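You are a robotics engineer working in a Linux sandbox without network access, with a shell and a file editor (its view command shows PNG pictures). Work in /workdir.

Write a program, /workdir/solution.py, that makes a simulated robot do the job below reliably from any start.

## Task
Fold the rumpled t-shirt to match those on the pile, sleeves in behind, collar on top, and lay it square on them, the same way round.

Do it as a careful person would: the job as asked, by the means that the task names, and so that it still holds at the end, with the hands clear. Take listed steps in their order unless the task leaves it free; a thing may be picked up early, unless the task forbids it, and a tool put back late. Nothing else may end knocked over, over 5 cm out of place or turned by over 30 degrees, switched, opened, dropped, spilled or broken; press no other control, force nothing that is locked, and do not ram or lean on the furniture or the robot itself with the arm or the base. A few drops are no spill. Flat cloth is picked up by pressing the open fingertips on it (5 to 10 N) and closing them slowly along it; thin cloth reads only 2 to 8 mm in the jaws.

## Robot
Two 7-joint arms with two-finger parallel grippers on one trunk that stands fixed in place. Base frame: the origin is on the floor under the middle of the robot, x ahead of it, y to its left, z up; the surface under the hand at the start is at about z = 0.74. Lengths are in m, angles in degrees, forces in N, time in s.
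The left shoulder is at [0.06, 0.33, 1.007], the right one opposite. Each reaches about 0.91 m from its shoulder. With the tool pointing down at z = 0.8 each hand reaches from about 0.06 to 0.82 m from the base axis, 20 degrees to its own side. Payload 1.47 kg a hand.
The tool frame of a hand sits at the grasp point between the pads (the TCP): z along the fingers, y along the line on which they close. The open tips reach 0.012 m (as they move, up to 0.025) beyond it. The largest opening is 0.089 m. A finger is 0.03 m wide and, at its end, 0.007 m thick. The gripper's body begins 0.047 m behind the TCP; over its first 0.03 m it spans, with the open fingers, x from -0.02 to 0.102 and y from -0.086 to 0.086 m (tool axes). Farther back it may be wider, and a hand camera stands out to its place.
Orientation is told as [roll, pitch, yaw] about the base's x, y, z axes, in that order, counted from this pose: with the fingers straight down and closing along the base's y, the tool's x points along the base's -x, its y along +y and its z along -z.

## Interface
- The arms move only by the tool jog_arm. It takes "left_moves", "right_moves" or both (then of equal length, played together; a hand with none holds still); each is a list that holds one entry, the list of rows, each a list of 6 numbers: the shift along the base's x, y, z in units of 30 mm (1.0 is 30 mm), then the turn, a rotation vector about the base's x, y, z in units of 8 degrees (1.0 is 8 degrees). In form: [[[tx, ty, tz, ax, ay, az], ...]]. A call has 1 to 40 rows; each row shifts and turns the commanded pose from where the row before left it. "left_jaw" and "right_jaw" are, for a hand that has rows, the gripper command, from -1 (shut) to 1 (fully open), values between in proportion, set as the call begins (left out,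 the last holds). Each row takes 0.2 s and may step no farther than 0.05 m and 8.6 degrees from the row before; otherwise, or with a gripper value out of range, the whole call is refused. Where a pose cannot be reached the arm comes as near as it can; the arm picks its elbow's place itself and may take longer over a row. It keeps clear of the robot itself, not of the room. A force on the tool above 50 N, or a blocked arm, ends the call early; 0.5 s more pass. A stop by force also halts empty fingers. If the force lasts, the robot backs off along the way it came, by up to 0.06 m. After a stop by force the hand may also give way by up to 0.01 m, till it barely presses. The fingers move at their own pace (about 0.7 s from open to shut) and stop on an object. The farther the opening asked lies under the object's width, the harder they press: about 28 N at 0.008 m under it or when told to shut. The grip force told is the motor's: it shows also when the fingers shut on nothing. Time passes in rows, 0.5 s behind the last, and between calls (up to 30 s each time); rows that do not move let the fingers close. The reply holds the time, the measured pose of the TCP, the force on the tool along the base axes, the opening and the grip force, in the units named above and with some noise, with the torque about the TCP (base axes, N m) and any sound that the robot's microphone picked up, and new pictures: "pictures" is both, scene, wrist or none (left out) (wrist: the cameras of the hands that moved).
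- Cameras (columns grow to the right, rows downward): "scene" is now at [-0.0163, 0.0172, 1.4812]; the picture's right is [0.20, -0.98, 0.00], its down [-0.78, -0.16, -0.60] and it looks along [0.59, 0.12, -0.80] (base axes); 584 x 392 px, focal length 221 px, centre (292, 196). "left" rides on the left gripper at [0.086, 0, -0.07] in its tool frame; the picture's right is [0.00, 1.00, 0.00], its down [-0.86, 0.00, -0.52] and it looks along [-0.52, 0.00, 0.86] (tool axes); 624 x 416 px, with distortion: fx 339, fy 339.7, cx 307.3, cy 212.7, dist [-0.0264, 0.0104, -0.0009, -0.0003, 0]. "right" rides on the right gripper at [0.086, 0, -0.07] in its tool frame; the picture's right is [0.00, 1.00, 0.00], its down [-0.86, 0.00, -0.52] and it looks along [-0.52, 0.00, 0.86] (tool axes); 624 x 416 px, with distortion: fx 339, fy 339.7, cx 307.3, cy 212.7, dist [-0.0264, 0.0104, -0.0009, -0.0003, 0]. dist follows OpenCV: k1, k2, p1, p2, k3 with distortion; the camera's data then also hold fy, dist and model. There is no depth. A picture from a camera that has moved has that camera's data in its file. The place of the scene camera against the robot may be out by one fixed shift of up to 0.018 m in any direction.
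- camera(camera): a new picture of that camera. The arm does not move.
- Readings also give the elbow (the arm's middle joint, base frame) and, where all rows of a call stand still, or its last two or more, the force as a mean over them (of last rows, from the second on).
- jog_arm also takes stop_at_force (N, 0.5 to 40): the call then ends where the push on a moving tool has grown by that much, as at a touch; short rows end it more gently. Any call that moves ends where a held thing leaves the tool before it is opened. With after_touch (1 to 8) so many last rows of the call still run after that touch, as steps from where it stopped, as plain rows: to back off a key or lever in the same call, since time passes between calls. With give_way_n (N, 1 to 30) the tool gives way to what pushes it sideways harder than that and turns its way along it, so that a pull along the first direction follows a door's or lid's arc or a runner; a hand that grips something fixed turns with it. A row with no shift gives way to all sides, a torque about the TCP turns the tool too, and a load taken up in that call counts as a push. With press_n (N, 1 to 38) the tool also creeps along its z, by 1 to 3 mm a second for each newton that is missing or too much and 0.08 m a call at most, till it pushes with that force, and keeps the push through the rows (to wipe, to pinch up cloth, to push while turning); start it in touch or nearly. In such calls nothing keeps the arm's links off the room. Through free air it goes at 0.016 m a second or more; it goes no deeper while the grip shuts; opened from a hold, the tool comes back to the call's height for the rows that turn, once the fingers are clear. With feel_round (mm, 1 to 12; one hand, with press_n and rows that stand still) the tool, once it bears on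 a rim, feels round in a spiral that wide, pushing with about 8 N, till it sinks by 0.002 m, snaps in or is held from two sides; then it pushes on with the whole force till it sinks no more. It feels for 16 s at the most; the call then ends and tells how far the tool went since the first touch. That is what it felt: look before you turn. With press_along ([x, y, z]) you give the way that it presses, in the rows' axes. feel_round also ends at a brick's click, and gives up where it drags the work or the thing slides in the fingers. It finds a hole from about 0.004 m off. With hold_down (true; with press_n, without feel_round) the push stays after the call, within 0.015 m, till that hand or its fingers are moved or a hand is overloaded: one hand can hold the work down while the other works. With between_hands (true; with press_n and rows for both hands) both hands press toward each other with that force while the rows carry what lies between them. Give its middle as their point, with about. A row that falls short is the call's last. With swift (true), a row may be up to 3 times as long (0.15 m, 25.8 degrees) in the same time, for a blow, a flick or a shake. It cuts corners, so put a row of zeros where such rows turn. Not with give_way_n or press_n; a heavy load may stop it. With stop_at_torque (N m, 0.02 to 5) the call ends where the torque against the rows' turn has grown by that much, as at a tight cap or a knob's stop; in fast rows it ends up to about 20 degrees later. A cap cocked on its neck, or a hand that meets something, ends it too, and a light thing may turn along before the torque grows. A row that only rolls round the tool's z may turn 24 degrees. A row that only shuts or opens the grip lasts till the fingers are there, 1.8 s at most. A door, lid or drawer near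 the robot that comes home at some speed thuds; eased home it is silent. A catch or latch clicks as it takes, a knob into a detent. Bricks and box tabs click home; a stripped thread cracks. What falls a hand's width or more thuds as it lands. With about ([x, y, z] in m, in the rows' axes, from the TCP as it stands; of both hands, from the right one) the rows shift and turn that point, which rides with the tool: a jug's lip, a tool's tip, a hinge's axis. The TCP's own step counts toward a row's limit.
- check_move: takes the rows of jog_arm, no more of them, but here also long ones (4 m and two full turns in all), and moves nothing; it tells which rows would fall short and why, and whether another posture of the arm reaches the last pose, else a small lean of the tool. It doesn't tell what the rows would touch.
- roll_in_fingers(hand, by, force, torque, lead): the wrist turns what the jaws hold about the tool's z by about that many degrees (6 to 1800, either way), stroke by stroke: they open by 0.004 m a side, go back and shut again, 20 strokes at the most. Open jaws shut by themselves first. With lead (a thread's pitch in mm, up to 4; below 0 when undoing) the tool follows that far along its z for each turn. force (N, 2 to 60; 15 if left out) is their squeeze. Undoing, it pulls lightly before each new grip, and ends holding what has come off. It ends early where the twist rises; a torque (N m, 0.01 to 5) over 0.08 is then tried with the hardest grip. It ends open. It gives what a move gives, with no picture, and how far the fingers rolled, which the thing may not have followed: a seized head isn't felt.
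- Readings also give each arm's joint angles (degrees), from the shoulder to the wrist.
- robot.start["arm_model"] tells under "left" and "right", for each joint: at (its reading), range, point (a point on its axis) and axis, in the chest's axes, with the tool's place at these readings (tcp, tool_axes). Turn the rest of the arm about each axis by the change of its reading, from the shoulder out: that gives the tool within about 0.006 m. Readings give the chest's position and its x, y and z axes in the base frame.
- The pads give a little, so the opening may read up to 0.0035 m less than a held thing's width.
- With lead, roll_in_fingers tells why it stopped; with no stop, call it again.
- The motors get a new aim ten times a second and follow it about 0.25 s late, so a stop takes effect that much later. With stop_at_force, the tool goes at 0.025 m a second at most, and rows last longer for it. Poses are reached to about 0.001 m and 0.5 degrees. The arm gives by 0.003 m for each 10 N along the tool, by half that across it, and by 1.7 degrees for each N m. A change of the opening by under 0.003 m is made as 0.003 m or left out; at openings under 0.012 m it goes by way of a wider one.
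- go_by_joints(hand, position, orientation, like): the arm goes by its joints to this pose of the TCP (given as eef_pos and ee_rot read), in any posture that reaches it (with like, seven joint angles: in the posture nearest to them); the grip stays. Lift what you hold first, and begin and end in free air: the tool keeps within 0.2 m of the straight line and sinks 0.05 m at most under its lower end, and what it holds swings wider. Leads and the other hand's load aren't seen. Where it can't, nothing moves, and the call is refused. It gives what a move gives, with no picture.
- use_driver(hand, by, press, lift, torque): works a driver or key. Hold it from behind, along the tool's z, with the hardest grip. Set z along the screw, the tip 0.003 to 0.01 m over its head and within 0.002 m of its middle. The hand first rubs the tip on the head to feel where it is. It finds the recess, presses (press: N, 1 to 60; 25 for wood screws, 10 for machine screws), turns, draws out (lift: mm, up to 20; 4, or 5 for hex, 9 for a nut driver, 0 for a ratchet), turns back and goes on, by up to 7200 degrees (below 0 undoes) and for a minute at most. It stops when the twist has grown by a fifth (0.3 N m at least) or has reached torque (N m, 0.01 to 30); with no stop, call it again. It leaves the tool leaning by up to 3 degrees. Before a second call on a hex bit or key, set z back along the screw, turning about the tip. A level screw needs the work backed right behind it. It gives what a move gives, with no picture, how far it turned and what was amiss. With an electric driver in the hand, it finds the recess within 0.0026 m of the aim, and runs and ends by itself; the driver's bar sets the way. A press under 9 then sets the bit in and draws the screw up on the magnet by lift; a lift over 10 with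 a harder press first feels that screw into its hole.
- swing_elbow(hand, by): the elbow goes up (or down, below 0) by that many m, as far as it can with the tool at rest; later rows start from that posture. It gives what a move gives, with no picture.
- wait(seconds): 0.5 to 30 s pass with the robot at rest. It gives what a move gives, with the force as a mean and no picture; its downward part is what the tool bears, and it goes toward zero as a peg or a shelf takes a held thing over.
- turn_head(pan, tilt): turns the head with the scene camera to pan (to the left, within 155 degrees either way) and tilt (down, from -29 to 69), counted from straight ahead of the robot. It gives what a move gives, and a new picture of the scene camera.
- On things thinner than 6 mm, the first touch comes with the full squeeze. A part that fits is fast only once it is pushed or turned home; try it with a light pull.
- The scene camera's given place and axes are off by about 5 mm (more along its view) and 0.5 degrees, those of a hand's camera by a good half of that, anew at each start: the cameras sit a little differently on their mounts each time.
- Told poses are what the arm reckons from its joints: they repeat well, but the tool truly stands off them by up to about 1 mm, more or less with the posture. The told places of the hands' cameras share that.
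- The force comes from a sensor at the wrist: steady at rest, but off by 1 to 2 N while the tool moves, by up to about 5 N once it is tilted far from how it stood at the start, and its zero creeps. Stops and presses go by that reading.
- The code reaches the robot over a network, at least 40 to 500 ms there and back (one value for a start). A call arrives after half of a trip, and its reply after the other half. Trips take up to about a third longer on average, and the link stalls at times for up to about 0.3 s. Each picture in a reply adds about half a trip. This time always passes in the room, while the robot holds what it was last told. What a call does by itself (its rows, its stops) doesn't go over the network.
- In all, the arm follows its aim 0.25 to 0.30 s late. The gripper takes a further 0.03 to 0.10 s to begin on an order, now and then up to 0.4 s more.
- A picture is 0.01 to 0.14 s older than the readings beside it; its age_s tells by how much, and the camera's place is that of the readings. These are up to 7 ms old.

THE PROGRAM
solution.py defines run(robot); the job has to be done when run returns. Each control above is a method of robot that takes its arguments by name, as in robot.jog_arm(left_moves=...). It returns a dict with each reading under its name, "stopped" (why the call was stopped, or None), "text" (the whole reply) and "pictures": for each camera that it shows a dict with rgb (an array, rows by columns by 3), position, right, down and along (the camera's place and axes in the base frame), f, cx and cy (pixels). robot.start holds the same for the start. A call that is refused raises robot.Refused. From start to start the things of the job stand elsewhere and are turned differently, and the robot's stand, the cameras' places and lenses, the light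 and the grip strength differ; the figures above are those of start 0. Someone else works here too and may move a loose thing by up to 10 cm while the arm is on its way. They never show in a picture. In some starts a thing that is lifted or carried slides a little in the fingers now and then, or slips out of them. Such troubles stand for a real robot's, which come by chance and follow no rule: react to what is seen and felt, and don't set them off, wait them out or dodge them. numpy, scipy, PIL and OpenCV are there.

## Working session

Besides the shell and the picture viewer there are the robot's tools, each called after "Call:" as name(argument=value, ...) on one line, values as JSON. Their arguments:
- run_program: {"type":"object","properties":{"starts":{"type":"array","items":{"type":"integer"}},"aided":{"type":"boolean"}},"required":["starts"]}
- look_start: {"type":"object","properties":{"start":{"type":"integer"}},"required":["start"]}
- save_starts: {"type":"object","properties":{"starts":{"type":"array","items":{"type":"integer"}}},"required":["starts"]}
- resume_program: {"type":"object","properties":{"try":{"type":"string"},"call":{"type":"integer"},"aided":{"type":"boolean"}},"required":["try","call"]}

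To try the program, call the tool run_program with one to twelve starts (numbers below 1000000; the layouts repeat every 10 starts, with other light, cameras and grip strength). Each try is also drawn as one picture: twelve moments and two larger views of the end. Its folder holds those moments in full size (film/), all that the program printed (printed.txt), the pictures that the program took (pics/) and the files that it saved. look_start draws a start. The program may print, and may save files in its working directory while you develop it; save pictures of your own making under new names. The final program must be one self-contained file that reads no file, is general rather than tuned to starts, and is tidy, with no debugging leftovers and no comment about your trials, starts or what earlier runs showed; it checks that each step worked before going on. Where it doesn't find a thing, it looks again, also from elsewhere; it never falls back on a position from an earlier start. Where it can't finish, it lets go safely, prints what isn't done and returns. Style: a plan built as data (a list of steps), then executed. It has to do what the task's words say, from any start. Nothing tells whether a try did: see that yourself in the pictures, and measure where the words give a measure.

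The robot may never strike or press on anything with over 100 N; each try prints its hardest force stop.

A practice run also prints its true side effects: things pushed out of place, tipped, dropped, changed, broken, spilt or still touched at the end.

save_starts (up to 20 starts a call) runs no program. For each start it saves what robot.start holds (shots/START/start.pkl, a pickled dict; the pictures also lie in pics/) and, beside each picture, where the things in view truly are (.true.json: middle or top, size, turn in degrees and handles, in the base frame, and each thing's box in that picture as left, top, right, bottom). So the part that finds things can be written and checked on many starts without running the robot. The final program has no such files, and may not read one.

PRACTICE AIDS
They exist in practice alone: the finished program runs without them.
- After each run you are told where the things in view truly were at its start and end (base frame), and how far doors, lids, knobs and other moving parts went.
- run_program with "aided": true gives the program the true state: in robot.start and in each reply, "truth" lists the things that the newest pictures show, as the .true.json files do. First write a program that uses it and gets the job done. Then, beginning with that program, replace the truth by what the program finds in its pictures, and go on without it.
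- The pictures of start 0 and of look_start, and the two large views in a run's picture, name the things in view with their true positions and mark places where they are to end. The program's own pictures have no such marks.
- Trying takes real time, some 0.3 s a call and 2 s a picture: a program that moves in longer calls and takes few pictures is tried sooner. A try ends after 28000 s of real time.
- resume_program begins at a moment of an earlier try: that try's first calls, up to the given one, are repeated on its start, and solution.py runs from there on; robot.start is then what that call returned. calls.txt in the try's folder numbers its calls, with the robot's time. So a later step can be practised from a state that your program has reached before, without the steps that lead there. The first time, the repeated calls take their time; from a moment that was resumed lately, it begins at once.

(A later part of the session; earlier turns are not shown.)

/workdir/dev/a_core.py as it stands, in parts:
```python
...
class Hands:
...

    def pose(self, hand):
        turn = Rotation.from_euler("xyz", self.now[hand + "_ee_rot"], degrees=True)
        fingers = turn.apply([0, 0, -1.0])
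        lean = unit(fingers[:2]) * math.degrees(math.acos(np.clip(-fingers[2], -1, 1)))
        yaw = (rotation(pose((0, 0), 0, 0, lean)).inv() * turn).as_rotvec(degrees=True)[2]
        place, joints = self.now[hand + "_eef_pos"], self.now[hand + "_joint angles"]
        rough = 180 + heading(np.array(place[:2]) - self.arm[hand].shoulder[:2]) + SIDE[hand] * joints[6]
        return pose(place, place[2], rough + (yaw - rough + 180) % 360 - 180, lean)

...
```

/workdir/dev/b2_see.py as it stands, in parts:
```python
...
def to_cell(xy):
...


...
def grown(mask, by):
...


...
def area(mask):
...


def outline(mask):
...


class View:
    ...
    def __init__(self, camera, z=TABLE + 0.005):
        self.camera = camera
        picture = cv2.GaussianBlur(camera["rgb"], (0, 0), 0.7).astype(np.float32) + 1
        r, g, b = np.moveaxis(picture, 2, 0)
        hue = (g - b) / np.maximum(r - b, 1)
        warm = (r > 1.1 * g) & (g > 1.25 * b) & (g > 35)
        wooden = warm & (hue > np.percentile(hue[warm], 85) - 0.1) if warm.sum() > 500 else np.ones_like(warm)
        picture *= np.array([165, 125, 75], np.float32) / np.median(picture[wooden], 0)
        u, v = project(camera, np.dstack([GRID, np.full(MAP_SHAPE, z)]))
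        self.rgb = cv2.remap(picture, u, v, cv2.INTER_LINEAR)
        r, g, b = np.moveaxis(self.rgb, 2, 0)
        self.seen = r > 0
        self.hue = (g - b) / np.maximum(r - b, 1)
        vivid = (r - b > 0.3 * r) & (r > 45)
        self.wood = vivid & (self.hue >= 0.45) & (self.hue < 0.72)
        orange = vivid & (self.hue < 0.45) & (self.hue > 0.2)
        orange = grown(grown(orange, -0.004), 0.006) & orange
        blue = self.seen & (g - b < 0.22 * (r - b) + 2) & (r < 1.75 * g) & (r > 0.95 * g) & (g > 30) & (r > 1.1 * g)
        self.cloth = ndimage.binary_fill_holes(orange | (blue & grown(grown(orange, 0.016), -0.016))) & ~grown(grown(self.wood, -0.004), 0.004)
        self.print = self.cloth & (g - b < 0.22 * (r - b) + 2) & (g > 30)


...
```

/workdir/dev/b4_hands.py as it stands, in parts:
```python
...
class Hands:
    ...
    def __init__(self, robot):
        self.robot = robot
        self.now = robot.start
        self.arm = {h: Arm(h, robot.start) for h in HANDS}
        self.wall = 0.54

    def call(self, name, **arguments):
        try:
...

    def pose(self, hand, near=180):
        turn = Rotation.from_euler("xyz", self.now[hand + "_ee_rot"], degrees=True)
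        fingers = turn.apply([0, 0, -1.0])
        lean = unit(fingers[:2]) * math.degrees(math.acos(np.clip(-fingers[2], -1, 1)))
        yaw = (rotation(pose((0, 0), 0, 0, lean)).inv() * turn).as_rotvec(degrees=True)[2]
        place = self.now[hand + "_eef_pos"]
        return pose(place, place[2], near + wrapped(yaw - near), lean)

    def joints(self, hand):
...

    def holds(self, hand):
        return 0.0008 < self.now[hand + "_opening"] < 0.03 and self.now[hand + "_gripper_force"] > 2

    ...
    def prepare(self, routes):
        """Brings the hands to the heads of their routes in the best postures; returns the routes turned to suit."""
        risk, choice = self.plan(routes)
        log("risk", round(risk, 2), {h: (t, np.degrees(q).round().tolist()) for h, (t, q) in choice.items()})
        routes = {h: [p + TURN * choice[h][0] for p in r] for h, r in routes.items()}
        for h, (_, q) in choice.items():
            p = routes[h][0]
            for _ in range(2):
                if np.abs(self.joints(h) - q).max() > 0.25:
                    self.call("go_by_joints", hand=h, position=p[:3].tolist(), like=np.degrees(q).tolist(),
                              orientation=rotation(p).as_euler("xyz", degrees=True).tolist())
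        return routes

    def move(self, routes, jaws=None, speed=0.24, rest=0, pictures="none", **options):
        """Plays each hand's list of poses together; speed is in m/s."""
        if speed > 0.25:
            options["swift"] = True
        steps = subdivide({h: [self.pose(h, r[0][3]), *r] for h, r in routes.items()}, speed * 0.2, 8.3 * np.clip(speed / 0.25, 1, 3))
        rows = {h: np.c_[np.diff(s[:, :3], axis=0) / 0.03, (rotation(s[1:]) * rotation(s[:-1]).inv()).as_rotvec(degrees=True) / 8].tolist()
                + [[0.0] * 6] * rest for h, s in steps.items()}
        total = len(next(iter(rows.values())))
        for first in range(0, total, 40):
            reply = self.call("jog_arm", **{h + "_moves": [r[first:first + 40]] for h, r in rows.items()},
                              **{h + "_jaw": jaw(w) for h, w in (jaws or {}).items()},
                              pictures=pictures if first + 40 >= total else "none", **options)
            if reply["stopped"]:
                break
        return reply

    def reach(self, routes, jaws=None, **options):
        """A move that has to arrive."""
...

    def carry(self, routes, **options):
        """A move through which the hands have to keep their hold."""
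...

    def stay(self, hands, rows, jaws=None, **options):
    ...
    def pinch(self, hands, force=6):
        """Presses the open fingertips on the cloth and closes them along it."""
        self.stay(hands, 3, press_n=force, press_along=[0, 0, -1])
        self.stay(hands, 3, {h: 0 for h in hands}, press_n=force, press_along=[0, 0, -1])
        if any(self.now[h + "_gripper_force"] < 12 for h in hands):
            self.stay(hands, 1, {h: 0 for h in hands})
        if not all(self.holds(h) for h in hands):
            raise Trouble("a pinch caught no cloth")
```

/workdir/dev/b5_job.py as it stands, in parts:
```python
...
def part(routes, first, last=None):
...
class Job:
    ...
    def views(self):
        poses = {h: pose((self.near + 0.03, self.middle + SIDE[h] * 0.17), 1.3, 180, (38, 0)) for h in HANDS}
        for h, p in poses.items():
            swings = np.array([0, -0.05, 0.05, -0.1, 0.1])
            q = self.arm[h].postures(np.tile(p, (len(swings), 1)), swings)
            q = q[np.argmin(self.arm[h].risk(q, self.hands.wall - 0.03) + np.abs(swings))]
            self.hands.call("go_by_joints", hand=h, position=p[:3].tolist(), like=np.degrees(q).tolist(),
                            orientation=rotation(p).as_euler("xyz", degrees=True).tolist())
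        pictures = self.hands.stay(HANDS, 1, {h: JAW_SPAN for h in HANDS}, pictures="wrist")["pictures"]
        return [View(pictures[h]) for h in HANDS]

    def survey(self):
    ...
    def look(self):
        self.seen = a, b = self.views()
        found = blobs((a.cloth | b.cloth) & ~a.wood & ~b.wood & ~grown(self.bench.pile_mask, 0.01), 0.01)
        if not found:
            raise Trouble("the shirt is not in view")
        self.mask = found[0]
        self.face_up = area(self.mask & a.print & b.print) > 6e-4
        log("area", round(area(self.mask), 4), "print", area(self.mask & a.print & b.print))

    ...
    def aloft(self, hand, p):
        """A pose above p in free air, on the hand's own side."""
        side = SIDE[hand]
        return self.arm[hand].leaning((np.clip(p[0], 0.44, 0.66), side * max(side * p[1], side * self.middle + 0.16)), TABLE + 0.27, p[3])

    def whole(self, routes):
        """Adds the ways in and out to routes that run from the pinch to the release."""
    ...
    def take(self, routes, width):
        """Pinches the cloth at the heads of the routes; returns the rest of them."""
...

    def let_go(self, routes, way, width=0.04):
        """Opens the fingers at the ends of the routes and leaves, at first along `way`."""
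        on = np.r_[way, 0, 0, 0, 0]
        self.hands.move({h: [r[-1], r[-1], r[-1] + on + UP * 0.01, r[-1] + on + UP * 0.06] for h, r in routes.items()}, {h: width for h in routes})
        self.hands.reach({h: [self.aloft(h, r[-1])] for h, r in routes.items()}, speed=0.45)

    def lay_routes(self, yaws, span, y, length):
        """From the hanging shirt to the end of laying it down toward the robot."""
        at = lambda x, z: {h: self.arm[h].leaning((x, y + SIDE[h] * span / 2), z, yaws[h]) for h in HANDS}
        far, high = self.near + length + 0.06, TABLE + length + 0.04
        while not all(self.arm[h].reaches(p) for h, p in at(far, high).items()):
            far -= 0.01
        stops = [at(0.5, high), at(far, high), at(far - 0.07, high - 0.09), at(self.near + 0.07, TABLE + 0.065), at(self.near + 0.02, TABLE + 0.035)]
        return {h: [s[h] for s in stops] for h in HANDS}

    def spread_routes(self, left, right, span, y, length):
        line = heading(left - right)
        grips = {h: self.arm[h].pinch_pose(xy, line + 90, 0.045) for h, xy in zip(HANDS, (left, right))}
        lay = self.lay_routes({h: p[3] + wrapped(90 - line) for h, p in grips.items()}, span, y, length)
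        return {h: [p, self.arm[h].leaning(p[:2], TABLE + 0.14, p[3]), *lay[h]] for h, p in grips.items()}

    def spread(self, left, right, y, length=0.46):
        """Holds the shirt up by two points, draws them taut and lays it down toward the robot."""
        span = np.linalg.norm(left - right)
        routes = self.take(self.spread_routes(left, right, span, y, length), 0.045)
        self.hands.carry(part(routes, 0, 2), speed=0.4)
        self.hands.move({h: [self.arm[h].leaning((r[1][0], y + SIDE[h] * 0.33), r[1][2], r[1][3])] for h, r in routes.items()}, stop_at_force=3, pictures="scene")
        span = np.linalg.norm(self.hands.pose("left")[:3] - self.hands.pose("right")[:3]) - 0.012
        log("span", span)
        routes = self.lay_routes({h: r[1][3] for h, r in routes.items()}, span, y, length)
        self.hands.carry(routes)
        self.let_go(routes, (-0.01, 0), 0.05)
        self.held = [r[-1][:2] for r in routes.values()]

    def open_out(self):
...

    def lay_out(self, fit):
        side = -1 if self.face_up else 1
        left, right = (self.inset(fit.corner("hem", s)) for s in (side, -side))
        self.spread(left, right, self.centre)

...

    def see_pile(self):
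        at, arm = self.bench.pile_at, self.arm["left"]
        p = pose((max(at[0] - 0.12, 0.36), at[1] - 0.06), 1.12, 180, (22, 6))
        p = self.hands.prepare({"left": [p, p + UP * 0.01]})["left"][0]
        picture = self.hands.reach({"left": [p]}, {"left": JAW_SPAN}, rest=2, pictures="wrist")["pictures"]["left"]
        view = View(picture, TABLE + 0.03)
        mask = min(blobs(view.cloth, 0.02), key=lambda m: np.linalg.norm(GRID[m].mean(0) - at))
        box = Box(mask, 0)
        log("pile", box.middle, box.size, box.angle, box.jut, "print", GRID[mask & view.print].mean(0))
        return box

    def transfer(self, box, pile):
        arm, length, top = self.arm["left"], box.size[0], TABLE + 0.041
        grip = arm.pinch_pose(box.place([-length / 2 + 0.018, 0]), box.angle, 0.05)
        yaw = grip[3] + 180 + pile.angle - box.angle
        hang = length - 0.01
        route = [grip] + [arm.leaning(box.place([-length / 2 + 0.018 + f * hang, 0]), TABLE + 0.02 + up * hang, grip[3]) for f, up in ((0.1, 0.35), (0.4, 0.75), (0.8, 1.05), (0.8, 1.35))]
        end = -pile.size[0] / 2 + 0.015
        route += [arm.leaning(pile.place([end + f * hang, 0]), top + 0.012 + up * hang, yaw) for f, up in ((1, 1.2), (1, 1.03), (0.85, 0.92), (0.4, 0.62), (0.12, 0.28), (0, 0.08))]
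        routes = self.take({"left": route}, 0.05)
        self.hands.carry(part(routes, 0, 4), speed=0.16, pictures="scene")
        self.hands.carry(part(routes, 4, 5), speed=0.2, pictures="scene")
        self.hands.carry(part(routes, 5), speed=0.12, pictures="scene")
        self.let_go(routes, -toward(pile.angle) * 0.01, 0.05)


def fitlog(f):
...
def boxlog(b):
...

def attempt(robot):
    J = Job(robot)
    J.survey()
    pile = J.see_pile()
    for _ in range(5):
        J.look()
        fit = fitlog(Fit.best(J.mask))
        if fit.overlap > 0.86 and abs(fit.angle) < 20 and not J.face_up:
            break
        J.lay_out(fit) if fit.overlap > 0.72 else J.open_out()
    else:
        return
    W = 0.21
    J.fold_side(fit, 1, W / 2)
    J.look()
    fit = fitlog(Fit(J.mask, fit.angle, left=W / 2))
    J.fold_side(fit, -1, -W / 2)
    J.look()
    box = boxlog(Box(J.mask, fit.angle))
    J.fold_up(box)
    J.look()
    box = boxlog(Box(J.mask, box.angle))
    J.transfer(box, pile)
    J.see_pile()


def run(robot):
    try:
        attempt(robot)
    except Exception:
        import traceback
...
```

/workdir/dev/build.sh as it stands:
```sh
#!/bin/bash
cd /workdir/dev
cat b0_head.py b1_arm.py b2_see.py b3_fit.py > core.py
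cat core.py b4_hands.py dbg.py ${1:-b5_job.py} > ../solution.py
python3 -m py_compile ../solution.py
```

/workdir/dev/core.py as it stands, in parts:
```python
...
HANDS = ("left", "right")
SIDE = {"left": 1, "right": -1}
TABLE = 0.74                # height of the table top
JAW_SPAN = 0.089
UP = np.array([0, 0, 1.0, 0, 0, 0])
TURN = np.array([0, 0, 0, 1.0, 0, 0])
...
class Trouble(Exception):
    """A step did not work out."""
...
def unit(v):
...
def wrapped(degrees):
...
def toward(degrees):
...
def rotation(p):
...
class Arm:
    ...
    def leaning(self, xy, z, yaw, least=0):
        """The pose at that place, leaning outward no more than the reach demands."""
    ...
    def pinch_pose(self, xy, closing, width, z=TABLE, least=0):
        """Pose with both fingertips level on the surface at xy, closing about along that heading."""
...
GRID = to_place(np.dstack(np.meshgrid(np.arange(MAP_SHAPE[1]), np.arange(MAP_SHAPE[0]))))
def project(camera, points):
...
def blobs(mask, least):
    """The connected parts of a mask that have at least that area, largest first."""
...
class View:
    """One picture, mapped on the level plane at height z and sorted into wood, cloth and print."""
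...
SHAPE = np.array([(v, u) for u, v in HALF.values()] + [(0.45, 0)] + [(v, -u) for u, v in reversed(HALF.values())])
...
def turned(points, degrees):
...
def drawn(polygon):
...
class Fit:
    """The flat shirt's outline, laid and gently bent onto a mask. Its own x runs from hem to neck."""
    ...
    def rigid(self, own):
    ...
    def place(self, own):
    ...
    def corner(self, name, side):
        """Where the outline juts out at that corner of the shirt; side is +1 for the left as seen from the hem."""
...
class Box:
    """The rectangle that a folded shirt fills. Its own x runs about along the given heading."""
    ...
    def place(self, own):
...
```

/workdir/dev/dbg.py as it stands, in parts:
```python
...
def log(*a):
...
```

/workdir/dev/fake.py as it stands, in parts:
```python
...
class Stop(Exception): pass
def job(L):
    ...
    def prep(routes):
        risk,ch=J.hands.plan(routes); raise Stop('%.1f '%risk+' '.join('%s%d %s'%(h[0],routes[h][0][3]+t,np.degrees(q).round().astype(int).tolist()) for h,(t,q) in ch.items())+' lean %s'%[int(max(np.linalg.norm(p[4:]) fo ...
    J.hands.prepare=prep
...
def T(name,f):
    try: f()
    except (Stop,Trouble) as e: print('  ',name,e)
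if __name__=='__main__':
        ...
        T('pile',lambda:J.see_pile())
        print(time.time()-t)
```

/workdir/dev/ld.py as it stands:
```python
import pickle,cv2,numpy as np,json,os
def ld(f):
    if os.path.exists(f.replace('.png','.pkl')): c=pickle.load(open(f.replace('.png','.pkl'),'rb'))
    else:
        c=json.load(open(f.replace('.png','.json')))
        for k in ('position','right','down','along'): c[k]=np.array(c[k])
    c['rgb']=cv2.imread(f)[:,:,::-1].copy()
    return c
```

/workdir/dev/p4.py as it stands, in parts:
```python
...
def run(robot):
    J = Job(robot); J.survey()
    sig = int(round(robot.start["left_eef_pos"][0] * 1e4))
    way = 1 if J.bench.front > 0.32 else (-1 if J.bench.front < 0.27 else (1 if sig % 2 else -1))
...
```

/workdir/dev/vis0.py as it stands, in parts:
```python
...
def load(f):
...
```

```bash
cd /workdir/dev; cat > stereo.py <<'EOF'
from core import *
from ld import ld
def heights(a,b,ctr,half=(0.27,0.27),z0=0.725,z1=0.83,res=0.0015,win=4.0):
    xs=ctr[0]+np.arange(half[0],-half[0],-res); ys=ctr[1]+np.arange(half[1],-half[1],-res)
    X,Y=np.meshgrid(xs,ys,indexing='ij')
    def prep(c):
        g=np.log(c['rgb'].astype(np.float32).sum(2)+10); g=cv2.GaussianBlur(g,(0,0),0.7)-cv2.GaussianBlur(g,(0,0),3); return g/np.sqrt(cv2.GaussianBlur(g*g,(0,0),3)+1e-5)
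    ga,gb=prep(a),prep(b)
    def warp(c,g,z,dx=0):
        u,v=project(c,np.dstack([X+dx,Y,np.full_like(X,z)])); return cv2.remap(g,u,v,cv2.INTER_LINEAR)
    wood=warp(a,(lambda p:((p[...,1]-p[...,2])/np.maximum(p[...,0]-p[...,2],1)))(cv2.GaussianBlur(a['rgb'].astype(np.float32),(0,0),1.5)),0.74)
    wood=wood>(np.percentile(wood,20)+np.percentile(wood,90))/2
    best=max(((warp(a,ga,z)*warp(b,gb,z,dx))[wood].mean(),z,dx) for z in np.arange(0.72,0.762,0.002) for dx in np.arange(-0.012,0.0121,0.001))
    zs=np.arange(-0.004,z1-0.74,0.0015)
    C=np.array([cv2.GaussianBlur(warp(a,ga,best[1]+z)*warp(b,gb,best[1]+z,best[2]),(0,0),win) for z in zs])
    H=ndimage.median_filter(zs[C.argmax(0)],7)
    rgb=warp(a,a['rgb'],best[1]+0.015)
    return H,C.max(0),rgb,best
def colour(H,top=0.045):
    return cv2.applyColorMap(np.clip(H/top*255,0,255).astype(np.uint8),cv2.COLORMAP_TURBO)
if __name__=='__main__':
    ims=[]
    for s,n in ((0,52),(0,76),(0,89),(3,79),(3,91)):
        a,b=[ld(f'../runs/007_start{s}/c{n:03d}_{h}.png') for h in HANDS]; v=View(a)
        m=min(blobs(v.cloth,0.01),key=lambda m:GRID[m][:,1].mean())
        H,C,rgb,best=heights(a,b,GRID[m].mean(0),(0.27,0.27 if n==52 else 0.15)); print(best)
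        ims.append(np.vstack([rgb[:,:,::-1],colour(H)]))
    cv2.imwrite('/tmp/m.png',np.hstack(ims))
EOF
time python3 stereo.py
```

```text
(np.float32(0.4731096), np.float64(0.736), np.float64(-0.003999999999999993))
(np.float32(0.49621972), np.float64(0.736), np.float64(-0.003999999999999993))
(np.float32(0.46918583), np.float64(0.728), np.float64(-0.004999999999999994))
(np.float32(0.38651043), np.float64(0.748), np.float64(0.01100000000000002))
(np.float32(0.34924778), np.float64(0.75), np.float64(0.01100000000000002))
real	0m12.491s
user	0m12.798s
sys	0m0.430s
```

View /tmp/m.png

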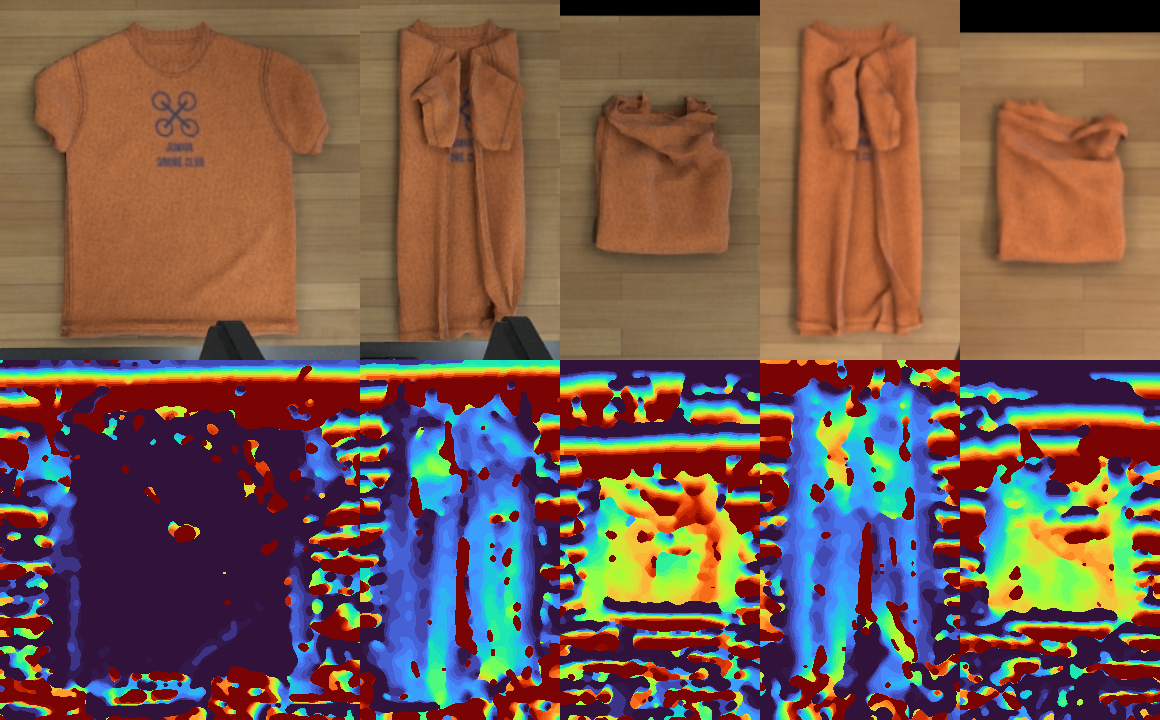

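```bash
cd /workdir/dev; python3 - <<'EOF'
import pickle
sig={round(pickle.load(open(f'../shots/{i}/start.pkl','rb'))['left_eef_pos'][0]*1e4)*10000+round(pickle.load(open(f'../shots/{i}/start.pkl','rb'))['right_eef_pos'][0]*1e4):i for i in range(20)}
assert len(sig)==20
s=open('dbg.py').read()
if 'SIG' not in s:
    s+='SIG = %r\ndef start_no(robot):\n    return SIG.get(round(robot.start["left_eef_pos"][0]*1e4)*10000+round(robot.start["right_eef_pos"][0]*1e4), 0)\n'%sig
open('dbg.py','w').write(s)

s=open('b2_see.py').read()
s=s.replace('''        self.print = self.cloth & (g - b < 0.22 * (r - b) + 2) & (g > 30)
''','''        inner, blueness = grown(self.cloth, -0.008), b / np.maximum(r, 1)
        self.print = inner & (blueness > np.median(blueness[inner]) + 0.1) & (self.hue < np.median(self.hue[inner]) - 0.03) if inner.any() else inner
''')
open('b2_see.py','w').write(s)

s=open('b4_hands.py').read()
s=s.replace('''        self.wall = 0.54
''','''        self.wall = 0.54
        self.yaw = {h: 180 for h in HANDS}
''')
s=s.replace('''    def pose(self, hand, near=180):''','''    def pose(self, hand):''').replace("near + wrapped(yaw - near)","self.yaw[hand] + wrapped(yaw - self.yaw[hand])")
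s=s.replace(''' < 0.03 and self.now[hand + "_gripper_force"] > 2''',''' < 0.02''')
s=s.replace('''        routes = {h: [p + TURN''','''        if risk > 4:
            raise Trouble("the arms have no clear way for that")
        routes = {h: [p + TURN''')
s=s.replace('''            p = routes[h][0]
            for _ in range(2):
                if np.abs(self.joints(h) - q).max() > 0.25:
                    self.call("go_by_joints", hand=h, position=p[:3].tolist(), like=np.degrees(q).tolist(),
                              orientation=rotation(p).as_euler("xyz", degrees=True).tolist())
        return routes
''','''            self.go_by_joints(h, routes[h][0], q)
        return routes

    def go_by_joints(self, hand, p, like):
        for _ in range(2):
            if np.abs(self.joints(hand) - like).max() > 0.25 or np.linalg.norm(self.pose(hand)[:3] - p[:3]) > 0.01:
                self.call("go_by_joints", hand=hand, position=p[:3].tolist(), like=np.degrees(like).tolist(),
                          orientation=rotation(p).as_euler("xyz", degrees=True).tolist())
        self.yaw[hand] = p[3]
''')
s=s.replace("[self.pose(h, r[0][3]), *r]","[self.pose(h), *r]")
s=s.replace('''            if reply["stopped"]:
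                break
        return reply
''','''            if reply["stopped"]:
                break
        self.yaw.update({h: r[-1][3] for h, r in routes.items()})
        return reply
''')
s=s.replace('''        if any(self.now[h + "_gripper_force"] < 12 for h in hands):
            self.stay(hands, 1, {h: 0 for h in hands})
''','')
open('b4_hands.py','w').write(s)

s=open('b5_job.py').read()
s=s.replace('''            self.hands.call("go_by_joints", hand=h, position=p[:3].tolist(), like=np.degrees(q).tolist(),
                            orientation=rotation(p).as_euler("xyz", degrees=True).tolist())
''','''            self.hands.go_by_joints(h, p, q)
''')
s=s.replace("pose((self.near + 0.03, self.middle + SIDE[h] * 0.17), 1.3, 180, (38, 0))","pose((self.near + 0.01, self.middle + SIDE[h] * 0.17), 1.3, 180, (42, 0))")
s=s.replace("area(self.mask & a.print & b.print) > 6e-4","area(self.mask & grown(a.print, 0.004) & b.print) > 1e-3").replace('"print", area(self.mask & a.print & b.print)','"print", round(area(self.mask & grown(a.print, 0.004) & b.print), 4)')
a=s.index("    def let_go(self"); b=s.index("    def lay_routes")
s=s[:a]+'''    def let_go(self, routes, ways, width=0.04):
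        """Opens the fingers at the ends of the routes and leaves, at first along the ways."""
        on = {h: np.r_[ways[h] if isinstance(ways, dict) else ways, 0, 0, 0, 0] for h in routes}
        self.hands.move({h: [r[-1], r[-1], r[-1] + on[h] + UP * 0.005, r[-1] + on[h] + UP * 0.06] for h, r in routes.items()}, {h: width for h in routes})
        self.hands.reach({h: [self.aloft(h, r[-1])] for h, r in routes.items()}, speed=0.45)

'''+s[b:]
s=s.replace("at(self.near + 0.07, TABLE + 0.065), at(self.near + 0.02, TABLE + 0.035)]","at(self.near + 0.1, TABLE + 0.09), at(self.near + 0.02, TABLE + V['drop'])]")
s=s.replace("def spread_routes(self, left, right, span, y, length):","def spread_routes(self, left, right, span, y, length, width):").replace("line + 90, 0.045)","line + 90, width)")
s=s.replace("def spread(self, left, right, y, length=0.46):","def spread(self, left, right, y, length=0.46, width=0.045):").replace("self.spread_routes(left, right, span, y, length), 0.045)","self.spread_routes(left, right, span, y, length, width), width)")
s=s.replace('stop_at_force=3, pictures="scene")','stop_at_force=3)').replace("self.let_go(routes, (-0.01, 0), 0.05)","self.let_go(routes, (-0.02, 0), 0.05)")
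a=s.index("    def lay_out(self"); b=s.index("    def see_pile")
s=s[:a]+'''    def edge_grip(self, xy, out, inset):
        """The point that far inside the outline, on the line through xy along `out`."""
        line = xy + np.outer(np.arange(-0.05, 0.05, 0.001), out)
        cells = np.round(to_cell(line)).astype(int)
        inside = line[self.mask[cells[:, 1], cells[:, 0]]]
        return (inside[-1] if len(inside) else xy) - out * inset

    def lay_out(self, fit, width, inset):
        side = -1 if self.face_up else 1
        a, b = (fit.corner("hem", s) for s in (side, -side))
        along = unit(a - b)
        out = turned(along, 90 * side)
        self.spread(self.edge_grip(a - along * 0.02, out, inset), self.edge_grip(b + along * 0.02, out, inset), self.centre, width=width)

    def untuck(self, fit, sides):
        routes, ways = {}, {}
        for side in sides:
            h = HANDS[side < 0]
            arm, xy, way = self.arm[h], fit.rigid([V["uv"][1], side * V["uv"][0]]), toward(fit.angle - 90 * side)
            grip = arm.pinch_pose(xy, fit.angle + 90, 0.03)
            routes[h] = [grip] + [arm.leaning(xy + way * d, TABLE + 0.024 + z, grip[3]) for d, z in ((0.01, V["lift"]), (V["travel"] - 0.02, V["lift"] * 0.7), (V["travel"], 0.012))]
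            ways[h] = way * 0
        routes = self.take(routes, 0.03)
        self.hands.carry(routes, speed=0.12)
        self.let_go(routes, ways, 0.025)

    def tips(self, fit):
        """The outermost point of each sleeve."""
        own = fit.own(fit.edge)
        own = own[own[:, 0] > 0.27]
        return {side: own[np.argmax(side * own[:, 1] + 0.3 * own[:, 0])] for side in (1, -1)}

    def stretch(self, fit, width, inset):
        routes, ways = {}, {}
        for side, tip in self.tips(fit).items():
            h, out = HANDS[side < 0], toward(fit.angle + 90 * side)
            arm, xy = self.arm[h], self.edge_grip(fit.rigid(tip - [0.012, 0]), out, inset)
            grip = arm.pinch_pose(xy, fit.angle + 90, width)
            routes[h] = [grip, grip + UP * 0.015, arm.leaning(fit.rigid([0.355, side * 0.275]), TABLE + 0.045, grip[3])]
            ways[h] = out * 0.015
        routes = self.take(routes, width)
        self.hands.carry(part(routes, 0, 1))
        self.hands.move(part(routes, 1), stop_at_force=2)
        self.let_go({h: [self.hands.pose(h)] for h in routes}, ways, 0.03)

    def fold_over(self, grips, closing, goals, width, rise=0.75):
        """Pinches the cloth at the grips and carries it in an arc to the goals."""
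        routes = {}
        for h, xy in grips.items():
            arm, grip, way = self.arm[h], self.arm[h].pinch_pose(xy, closing, width), goals[h] - xy
            arc = [(0.08, 0.4), (0.28, 0.85), (0.5, 1), (0.72, 0.85), (0.92, 0.4), (1, 0)]
            routes[h] = [grip] + [arm.leaning(xy + way * f, TABLE + V["fdrop"] + up * max(rise * np.linalg.norm(way) / 2 - V["fdrop"] + 0.025, 0.01), grip[3]) for f, up in arc]
        routes = self.take(routes, width)
        self.hands.carry(routes, speed=0.16)
        self.let_go(routes, unit(way) * 0.02)

    def fold_side(self, fit, side, crease, width, inset):
        own, other = HANDS[::side]
        out = toward(fit.angle + 90 * side)
        grips = {own: fit.own(self.edge_grip(fit.rigid(self.tips(fit)[side] - [0.012, 0]), out, inset)),
                 other: fit.own(self.edge_grip(fit.corner("hem", side) + toward(fit.angle) * 0.022, out, inset))}
        log("fold_side", grips, crease)
        self.fold_over({h: fit.rigid(p) for h, p in grips.items()}, fit.angle + 90,
                       {h: fit.rigid([p[0], 2 * crease - p[1]]) for h, p in grips.items()}, width)

    def fold_up(self, box, width, inset):
        half = box.size / 2
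        grips = {h: self.edge_grip(box.place([-half[0], SIDE[h] * (half[1] - 0.025)]), -toward(box.angle), inset) for h in HANDS}
        self.fold_over(grips, box.angle, {h: box.place([half[0] - 0.04, SIDE[h] * (half[1] - 0.02)]) for h in HANDS}, width)

    def flip(self, box):
        half, routes = box.size / 2, {}
        hang = box.size[0] - 0.01
        for h, arm in self.arm.items():
            y = SIDE[h] * (half[1] - 0.025)
            grip = arm.pinch_pose(box.place([-half[0] + 0.014, y]), box.angle, 0.045)
            routes[h] = [grip] + [arm.leaning(box.place([-half[0] + 0.014 + f * hang, y]), TABLE + 0.02 + up * hang, grip[3]) for f, up in ((0.05, 0.35), (0.2, 0.75), (0.3, 1.1))]
            routes[h] += [arm.leaning((self.near + 0.04 + f * hang, self.centre + y), TABLE + 0.012 + up * hang, grip[3] - box.angle) for f, up in ((0, 1.1), (0.15, 0.92), (0.65, 0.62), (0.95, 0.28), (1.08, 0.12))]
        routes = self.take(routes, 0.045)
        self.hands.carry(part(routes, 0, 4), speed=0.16, pictures="scene")
        self.hands.carry(part(routes, 4), speed=0.16)
        self.let_go(routes, (0.02, 0))

    def u_turn(self, box, pile):
        arm = self.arm["left"]
        start = box.place([box.size[0] / 2 - 0.014, 0])
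        grip = arm.pinch_pose(start, box.angle, 0.045)
        px, py = pile.middle
        way = [((start[0] + 0.02, start[1] + 0.01), 0.1, 5), ((max(px + 0.1, start[0]), start[1] + 0.12), 0.14, 55), ((px + 0.14, py - 0.12), 0.16, 88), ((px + 0.14, py + 0.04), 0.18, 95),
               ((px + 0.05, py + 0.06), 0.18, 135), ((px - 0.03, py + 0.02), 0.14, 170), ((px - 0.09, py), 0.1, 180), ((px - 0.105, py), 0.078, 180)]
        routes = self.take({"left": [grip] + [arm.leaning(xy, TABLE + z, grip[3] - box.angle + a) for xy, z, a in way]}, 0.045)
        self.hands.carry(part(routes, 0, 4), speed=0.14, pictures="scene")
        self.hands.carry(part(routes, 4), speed=0.12, pictures="scene")
        self.let_go(routes, (-0.015, 0))

    def twist(self, box, goal, turn):
        arm = self.arm["left"]
        first, last = arm.leaning(box.middle, TABLE + 0.03, box.angle), arm.leaning(goal, TABLE + 0.03, box.angle + turn)
        routes = self.hands.prepare(self.whole({"left": [first, last]}))
        self.hands.reach(part(routes, 0, 3), {"left": JAW_SPAN})
        self.hands.stay(["left"], 5, press_n=V["press"], press_along=[0, 0, -1])
        goal = routes["left"][3].copy()
        goal[2] = self.hands.pose("left")[2]
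        self.hands.move({"left": [goal]}, speed=0.1, press_n=V["press"], press_along=[0, 0, -1], pictures="scene")
        self.hands.reach(part(routes, 4))

    def side_drag(self, box, pile):
        arm = self.arm["left"]
        start = box.place([0, box.size[1] / 2 - 0.014])
        grip = arm.pinch_pose(start, box.angle + 90, 0.05)
        end, yaw = pile.place([0, pile.size[1] / 2 - 0.012]), grip[3] + pile.angle - box.angle
        route = [grip] + [pose(start + (end - start) * f, TABLE + z, yaw, (0, lean)) for f, z, lean in ((0, 0.07, 0), (0.12, 0.115, 0), (0.85, 0.115, 20), (1, 0.08, 22))]
        routes = self.take({"left": route}, 0.05)
        self.hands.carry(part(routes, 0, 3), speed=0.1, pictures="scene")
        self.hands.carry(part(routes, 3), speed=0.1)
        self.let_go(routes, (0, 0), 0.035)

    def side_flip(self, box, pile):
        arm, width = self.arm["left"], box.size[1]
        hang = width - 0.01
        grip = arm.pinch_pose(box.place([0, -width / 2 + 0.014]), box.angle + 90, 0.05)
        yaw = grip[3] + pile.angle - box.angle
        route = [grip] + [arm.leaning(box.place([0, -width / 2 + 0.014 + f * hang]), TABLE + 0.02 + up * hang, grip[3]) for f, up in ((0.1, 0.35), (0.4, 0.75), (0.9, 1.0), (1.1, 1.25))]
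        end = pile.size[1] / 2 - 0.012
        route += [pose(pile.place([0, end - f * hang]), TABLE + 0.053 + up * hang, yaw, (0, lean)) for f, up, lean in ((1, 1.05, 0), (0.85, 0.92, 0), (0.4, 0.62, 10), (0.12, 0.3, 20), (0, 0.12, 22))]
        routes = self.take({"left": route}, 0.05)
        self.hands.carry(part(routes, 0, 5), speed=0.2, pictures="scene")
        self.hands.carry(part(routes, 5), speed=0.16)
        self.let_go(routes, (0, 0), 0.035)

'''+s[b:]
s=s.replace("p = pose((max(at[0] - 0.12, 0.36), at[1] - 0.06), 1.12, 180, (22, 6))","p = pose((max(at[0] - 0.1, 0.36), at[1] - 0.06), 1.12, 180, (30, 6))")
s=s.replace('box.jut, "print", GRID[mask & view.print].mean(0))','box.jut, "print", GRID[mask & view.print].mean(0) if (mask & view.print).any() else None)')
s=s.replace("box.place([-length / 2 + 0.018, 0]), box.angle, 0.05)","box.place([-length / 2 + 0.014, 0]), box.angle, 0.05)")
a=s.index("def attempt(robot)"); b=s.index("def run(robot)")
s=s[:a]+'''V = {}


def pinched(J, step, *args):
    """Tries the variant's pinch, then the wide one."""
    try:
        step(*args, *V["pinch"])
    except Trouble as t:
        log("RETRY", t)
        if "pinch" not in str(t):
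            raise
        J.hands.move({h: [J.hands.pose(h)] * 2 + [J.hands.pose(h) + UP * 0.15] for h in HANDS}, {h: 0.05 for h in HANDS})
        J.hands.move({h: [J.aloft(h, J.hands.pose(h))] for h in HANDS})
        step(*args, 0.045, 0.016)


def attempt(robot):
    n = start_no(robot)
    k = {11: 10, 15: 11}.get(n, n)
    V.update(pinch=[(0.03, 0.008), (0.022, 0.012), (0.03, 0.016)][k % 3], drop=[0.045, 0.07][k // 3 % 2], fdrop=[0.04, 0.055][k // 6 % 2],
             uv=[(0.14, 0.36), (0.15, 0.33)][k % 2], lift=[0.035, 0.06][k // 2 % 2], travel=0.075, way=k % 4, press=[3, 6][k // 4 % 2])
    log("variant", V)
    J = Job(robot)
    J.survey()
    pile = J.see_pile()
    for _ in range(5):
        J.look()
        fit = fitlog(Fit.best(J.mask))
        if fit.overlap > 0.8 and abs(fit.angle) < 20 and not J.face_up:
            break
        pinched(J, J.lay_out, fit) if fit.overlap > 0.72 else J.open_out()
    else:
        return
    tips = J.tips(fit)
    log("tips", tips)
    short = [s for s, t in tips.items() if s * t[1] < 0.245]
    if short:
        J.untuck(fit, short)
        J.look()
        fit.edge = outline(J.mask)
        pinched(J, J.stretch, fit)
        J.look()
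        fit = fitlog(Fit(J.mask, fit.angle))
        log("tips", J.tips(fit))
    W = 0.215
    pinched(J, J.fold_side, fit, 1, W / 2 + 0.008)
    J.look()
    fit = fitlog(Fit(J.mask, fit.angle, left=W / 2))
    pinched(J, J.fold_side, fit, -1, -W / 2 - 0.008)
    J.look()
    box = boxlog(Box(J.mask, fit.angle))
    pinched(J, J.fold_up, box)
    J.look()
    box = boxlog(Box(J.mask, box.angle))
    if V["way"] == 0:
        J.transfer(box, pile)
    elif V["way"] == 1:
        J.side_flip(box, pile)
    else:
        J.flip(box)
        J.look()
        box = boxlog(Box(J.mask, 0))
        if V["way"] == 2:
            J.u_turn(box, pile)
        else:
            J.twist(box, pile.middle - [0, 0.29], 180)
            J.look()
            J.side_drag(boxlog(Box(J.mask, 0)), pile)
    J.see_pile()


'''+s[b:]
open('b5_job.py','w').write(s)

s=open('fake.py').read()
a=s.index("        T('s1'"); b=s.index("        print(time.time()-t)")
s=s[:a]+'''        S.V.update(drop=0.05,fdrop=0.04,uv=(0.14,0.36),lift=0.04,travel=0.075,press=3)
        J.mask=mask=drawn(SHAPE+[n,c]); f=Fit(mask,0); J.face_up=False
        T('hem',lambda:J.lay_out(f,0.03,0.01))
        T('untuck',lambda:J.untuck(f,[1,-1])); T('stretch',lambda:J.stretch(f,0.03,0.01))
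        T('left',lambda:J.fold_side(f,1,0.115,0.03,0.01)); T('right',lambda:J.fold_side(f,-1,-0.115,0.03,0.01))
        J.mask=drawn(np.clip(SHAPE,[0,-.105],[1,.105])+[n,c]); T('up',lambda:J.fold_up(Box(J.mask,0),0.03,0.01))
        rect=A([[-.12,-.105],[.12,-.105],[.12,.105],[-.12,.105]]); bx=lambda p:Box(drawn(rect+p),0); pile=bx(J.bench.pile_at)
        T('tr',lambda:J.transfer(bx([n+0.34,c]),pile)); T('sflip',lambda:J.side_flip(bx([n+0.34,c]),pile)); T('flip',lambda:J.flip(bx([n+0.34,c])))
        T('u',lambda:J.u_turn(bx([n+0.18,c]),pile)); T('twist',lambda:J.twist(bx([n+0.18,c]),pile.middle-[0,0.29],180)); T('sdrag',lambda:J.side_drag(bx(pile.middle-[0,0.29]),pile))
'''+s[b:]
s=s.replace("raise Stop('%.1f '%risk+' '.join('%s%d %s'%(h[0],routes[h][0][3]+t,np.degrees(q).round().astype(int).tolist())","raise Stop('%.1f '%risk+' '.join('%s%d'%(h[0],routes[h][0][3]+t)")
s=s.replace("print('  ',name,e)","print(name,e,end=' | ')")
open('fake.py','w').write(s)
EOF
./build.sh; python3 fake.py
```

```text
L 1
hem 0.0 l270 r270 lean [63, 75] | untuck 4.2 l179 r179 lean [10, 23] | stretch 0.0 l179 r179 lean [5, 10] | left 2.0 l179 r179 lean [17, 0] | right 0.0 l179 r179 lean [36, 0] | up 0.0 l270 r90 lean [24, 36] | tr 0.0 l90 lean [45] | sflip 3.8 l180 lean [25] | flip 0.0 l270 r90 lean [9, 18] | u 1.4 l90 lean [15] | twist 0.0 l0 lean [0] | sdrag 3.8 l180 lean [22] | 0.7193524837493896
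L 0
hem 0.0 l90 r270 lean [75, 75] | untuck 5.7 l179 r179 lean [3, 3] | stretch 0.0 l179 r179 lean [0, 0] | left 0.0 l179 r179 lean [12, 0] | right 0.0 l179 r179 lean [12, 0] | up 0.0 l270 r90 lean [15, 14] | tr 0.0 l90 lean [39] | sflip 4.0 l180 lean [25] | flip 0.0 l270 r90 lean [2, 3] | u 1.4 l90 lean [0] | twist 0.0 l0 lean [0] | sdrag 4.0 l180 lean [22] | 0.689415693283081
L 5
hem 0.0 l90 r90 lean [66, 56] | untuck 6.0 l179 r179 lean [3, 0] | stretch 0.0 l179 r179 lean [0, 0] | left 0.0 l179 r179 lean [12, 0] | right 0.0 l179 r179 lean [0, 0] | up 0.0 l270 r90 lean [9, 2] | tr 0.0 l90 lean [36] | sflip 4.0 l180 lean [25] | flip 0.0 l270 r90 lean [0, 0] | u 1.4 l90 lean [0] | twist 0.0 l0 lean [0] | sdrag 4.0 l180 lean [22] | 0.6825704574584961
L 9
hem 0.0 l90 r90 lean [66, 56] | untuck 6.0 l179 r179 lean [3, 0] | stretch 0.0 l179 r179 lean [0, 0] | left 0.0 l179 r179 lean [12, 0] | right 0.0 l179 r179 lean [0, 0] | up 0.0 l270 r90 lean [9, 2] | tr 0.9 l90 lean [36] | sflip 4.0 l180 lean [25] | flip 0.0 l270 r90 lean [0, 0] | u 1.4 l90 lean [0] | twist 0.0 l0 lean [0] | sdrag 4.0 l180 lean [22] | 0.6882691383361816
```

```bash
cd /workdir/dev; python3 - <<'EOF'
s=open('b5_job.py').read()
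s=s.replace('''        return self.arm[hand].leaning((np.clip(p[0], 0.44, 0.66), side * max(side * p[1], side * self.middle + 0.16)), TABLE + 0.27, p[3])''',
'''        y = min(side * max(side * p[1], side * self.middle + 0.16), self.hands.wall - 0.2)
        return self.arm[hand].leaning((np.clip(p[0], 0.44, 0.66), y), TABLE + 0.27, p[3])''')
s=s.replace('''            routes[h] = [grip] + [arm.leaning(xy + way * d, TABLE + 0.024 + z, grip[3]) for d, z in ((0.01, V["lift"]), (V["travel"] - 0.02, V["lift"] * 0.7), (V["travel"], 0.012))]''',
'''            routes[h] = [grip] + [arm.leaning(xy + way * d, TABLE + 0.024 + z, grip[3]) + np.r_[0, 0, 0, 0, way * d * 280] for d, z in ((0.01, V["lift"]), (V["travel"] - 0.02, V["lift"] * 0.7), (V["travel"], 0.014))]''')
open('b5_job.py','w').write(s)
EOF
./build.sh; python3 fake.py | tr '|' '\n' | grep -E "^L|untuck|sdrag|sflip| u "
```

```text
L 1
 untuck 0.0 l179 r179 lean [24, 38] 
 sflip 1.0 l180 lean [25] 
 u 1.4 l90 lean [15] 
 sdrag 1.0 l180 lean [22] 
L 0
 untuck 0.1 l179 r179 lean [22, 22] 
 sflip 1.0 l180 lean [25] 
 u 1.4 l90 lean [0] 
 sdrag 1.0 l180 lean [22] 
L 5
 untuck 0.4 l179 r179 lean [20, 20] 
 sflip 1.1 l180 lean [25] 
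 u 1.4 l90 lean [0] 
 sdrag 1.0 l180 lean [22] 
L 9
 untuck 0.4 l179 r179 lean [20, 20] 
 sflip 1.1 l180 lean [25] 
 u 1.4 l90 lean [0] 
 sdrag 1.0 l180 lean [22] 
```

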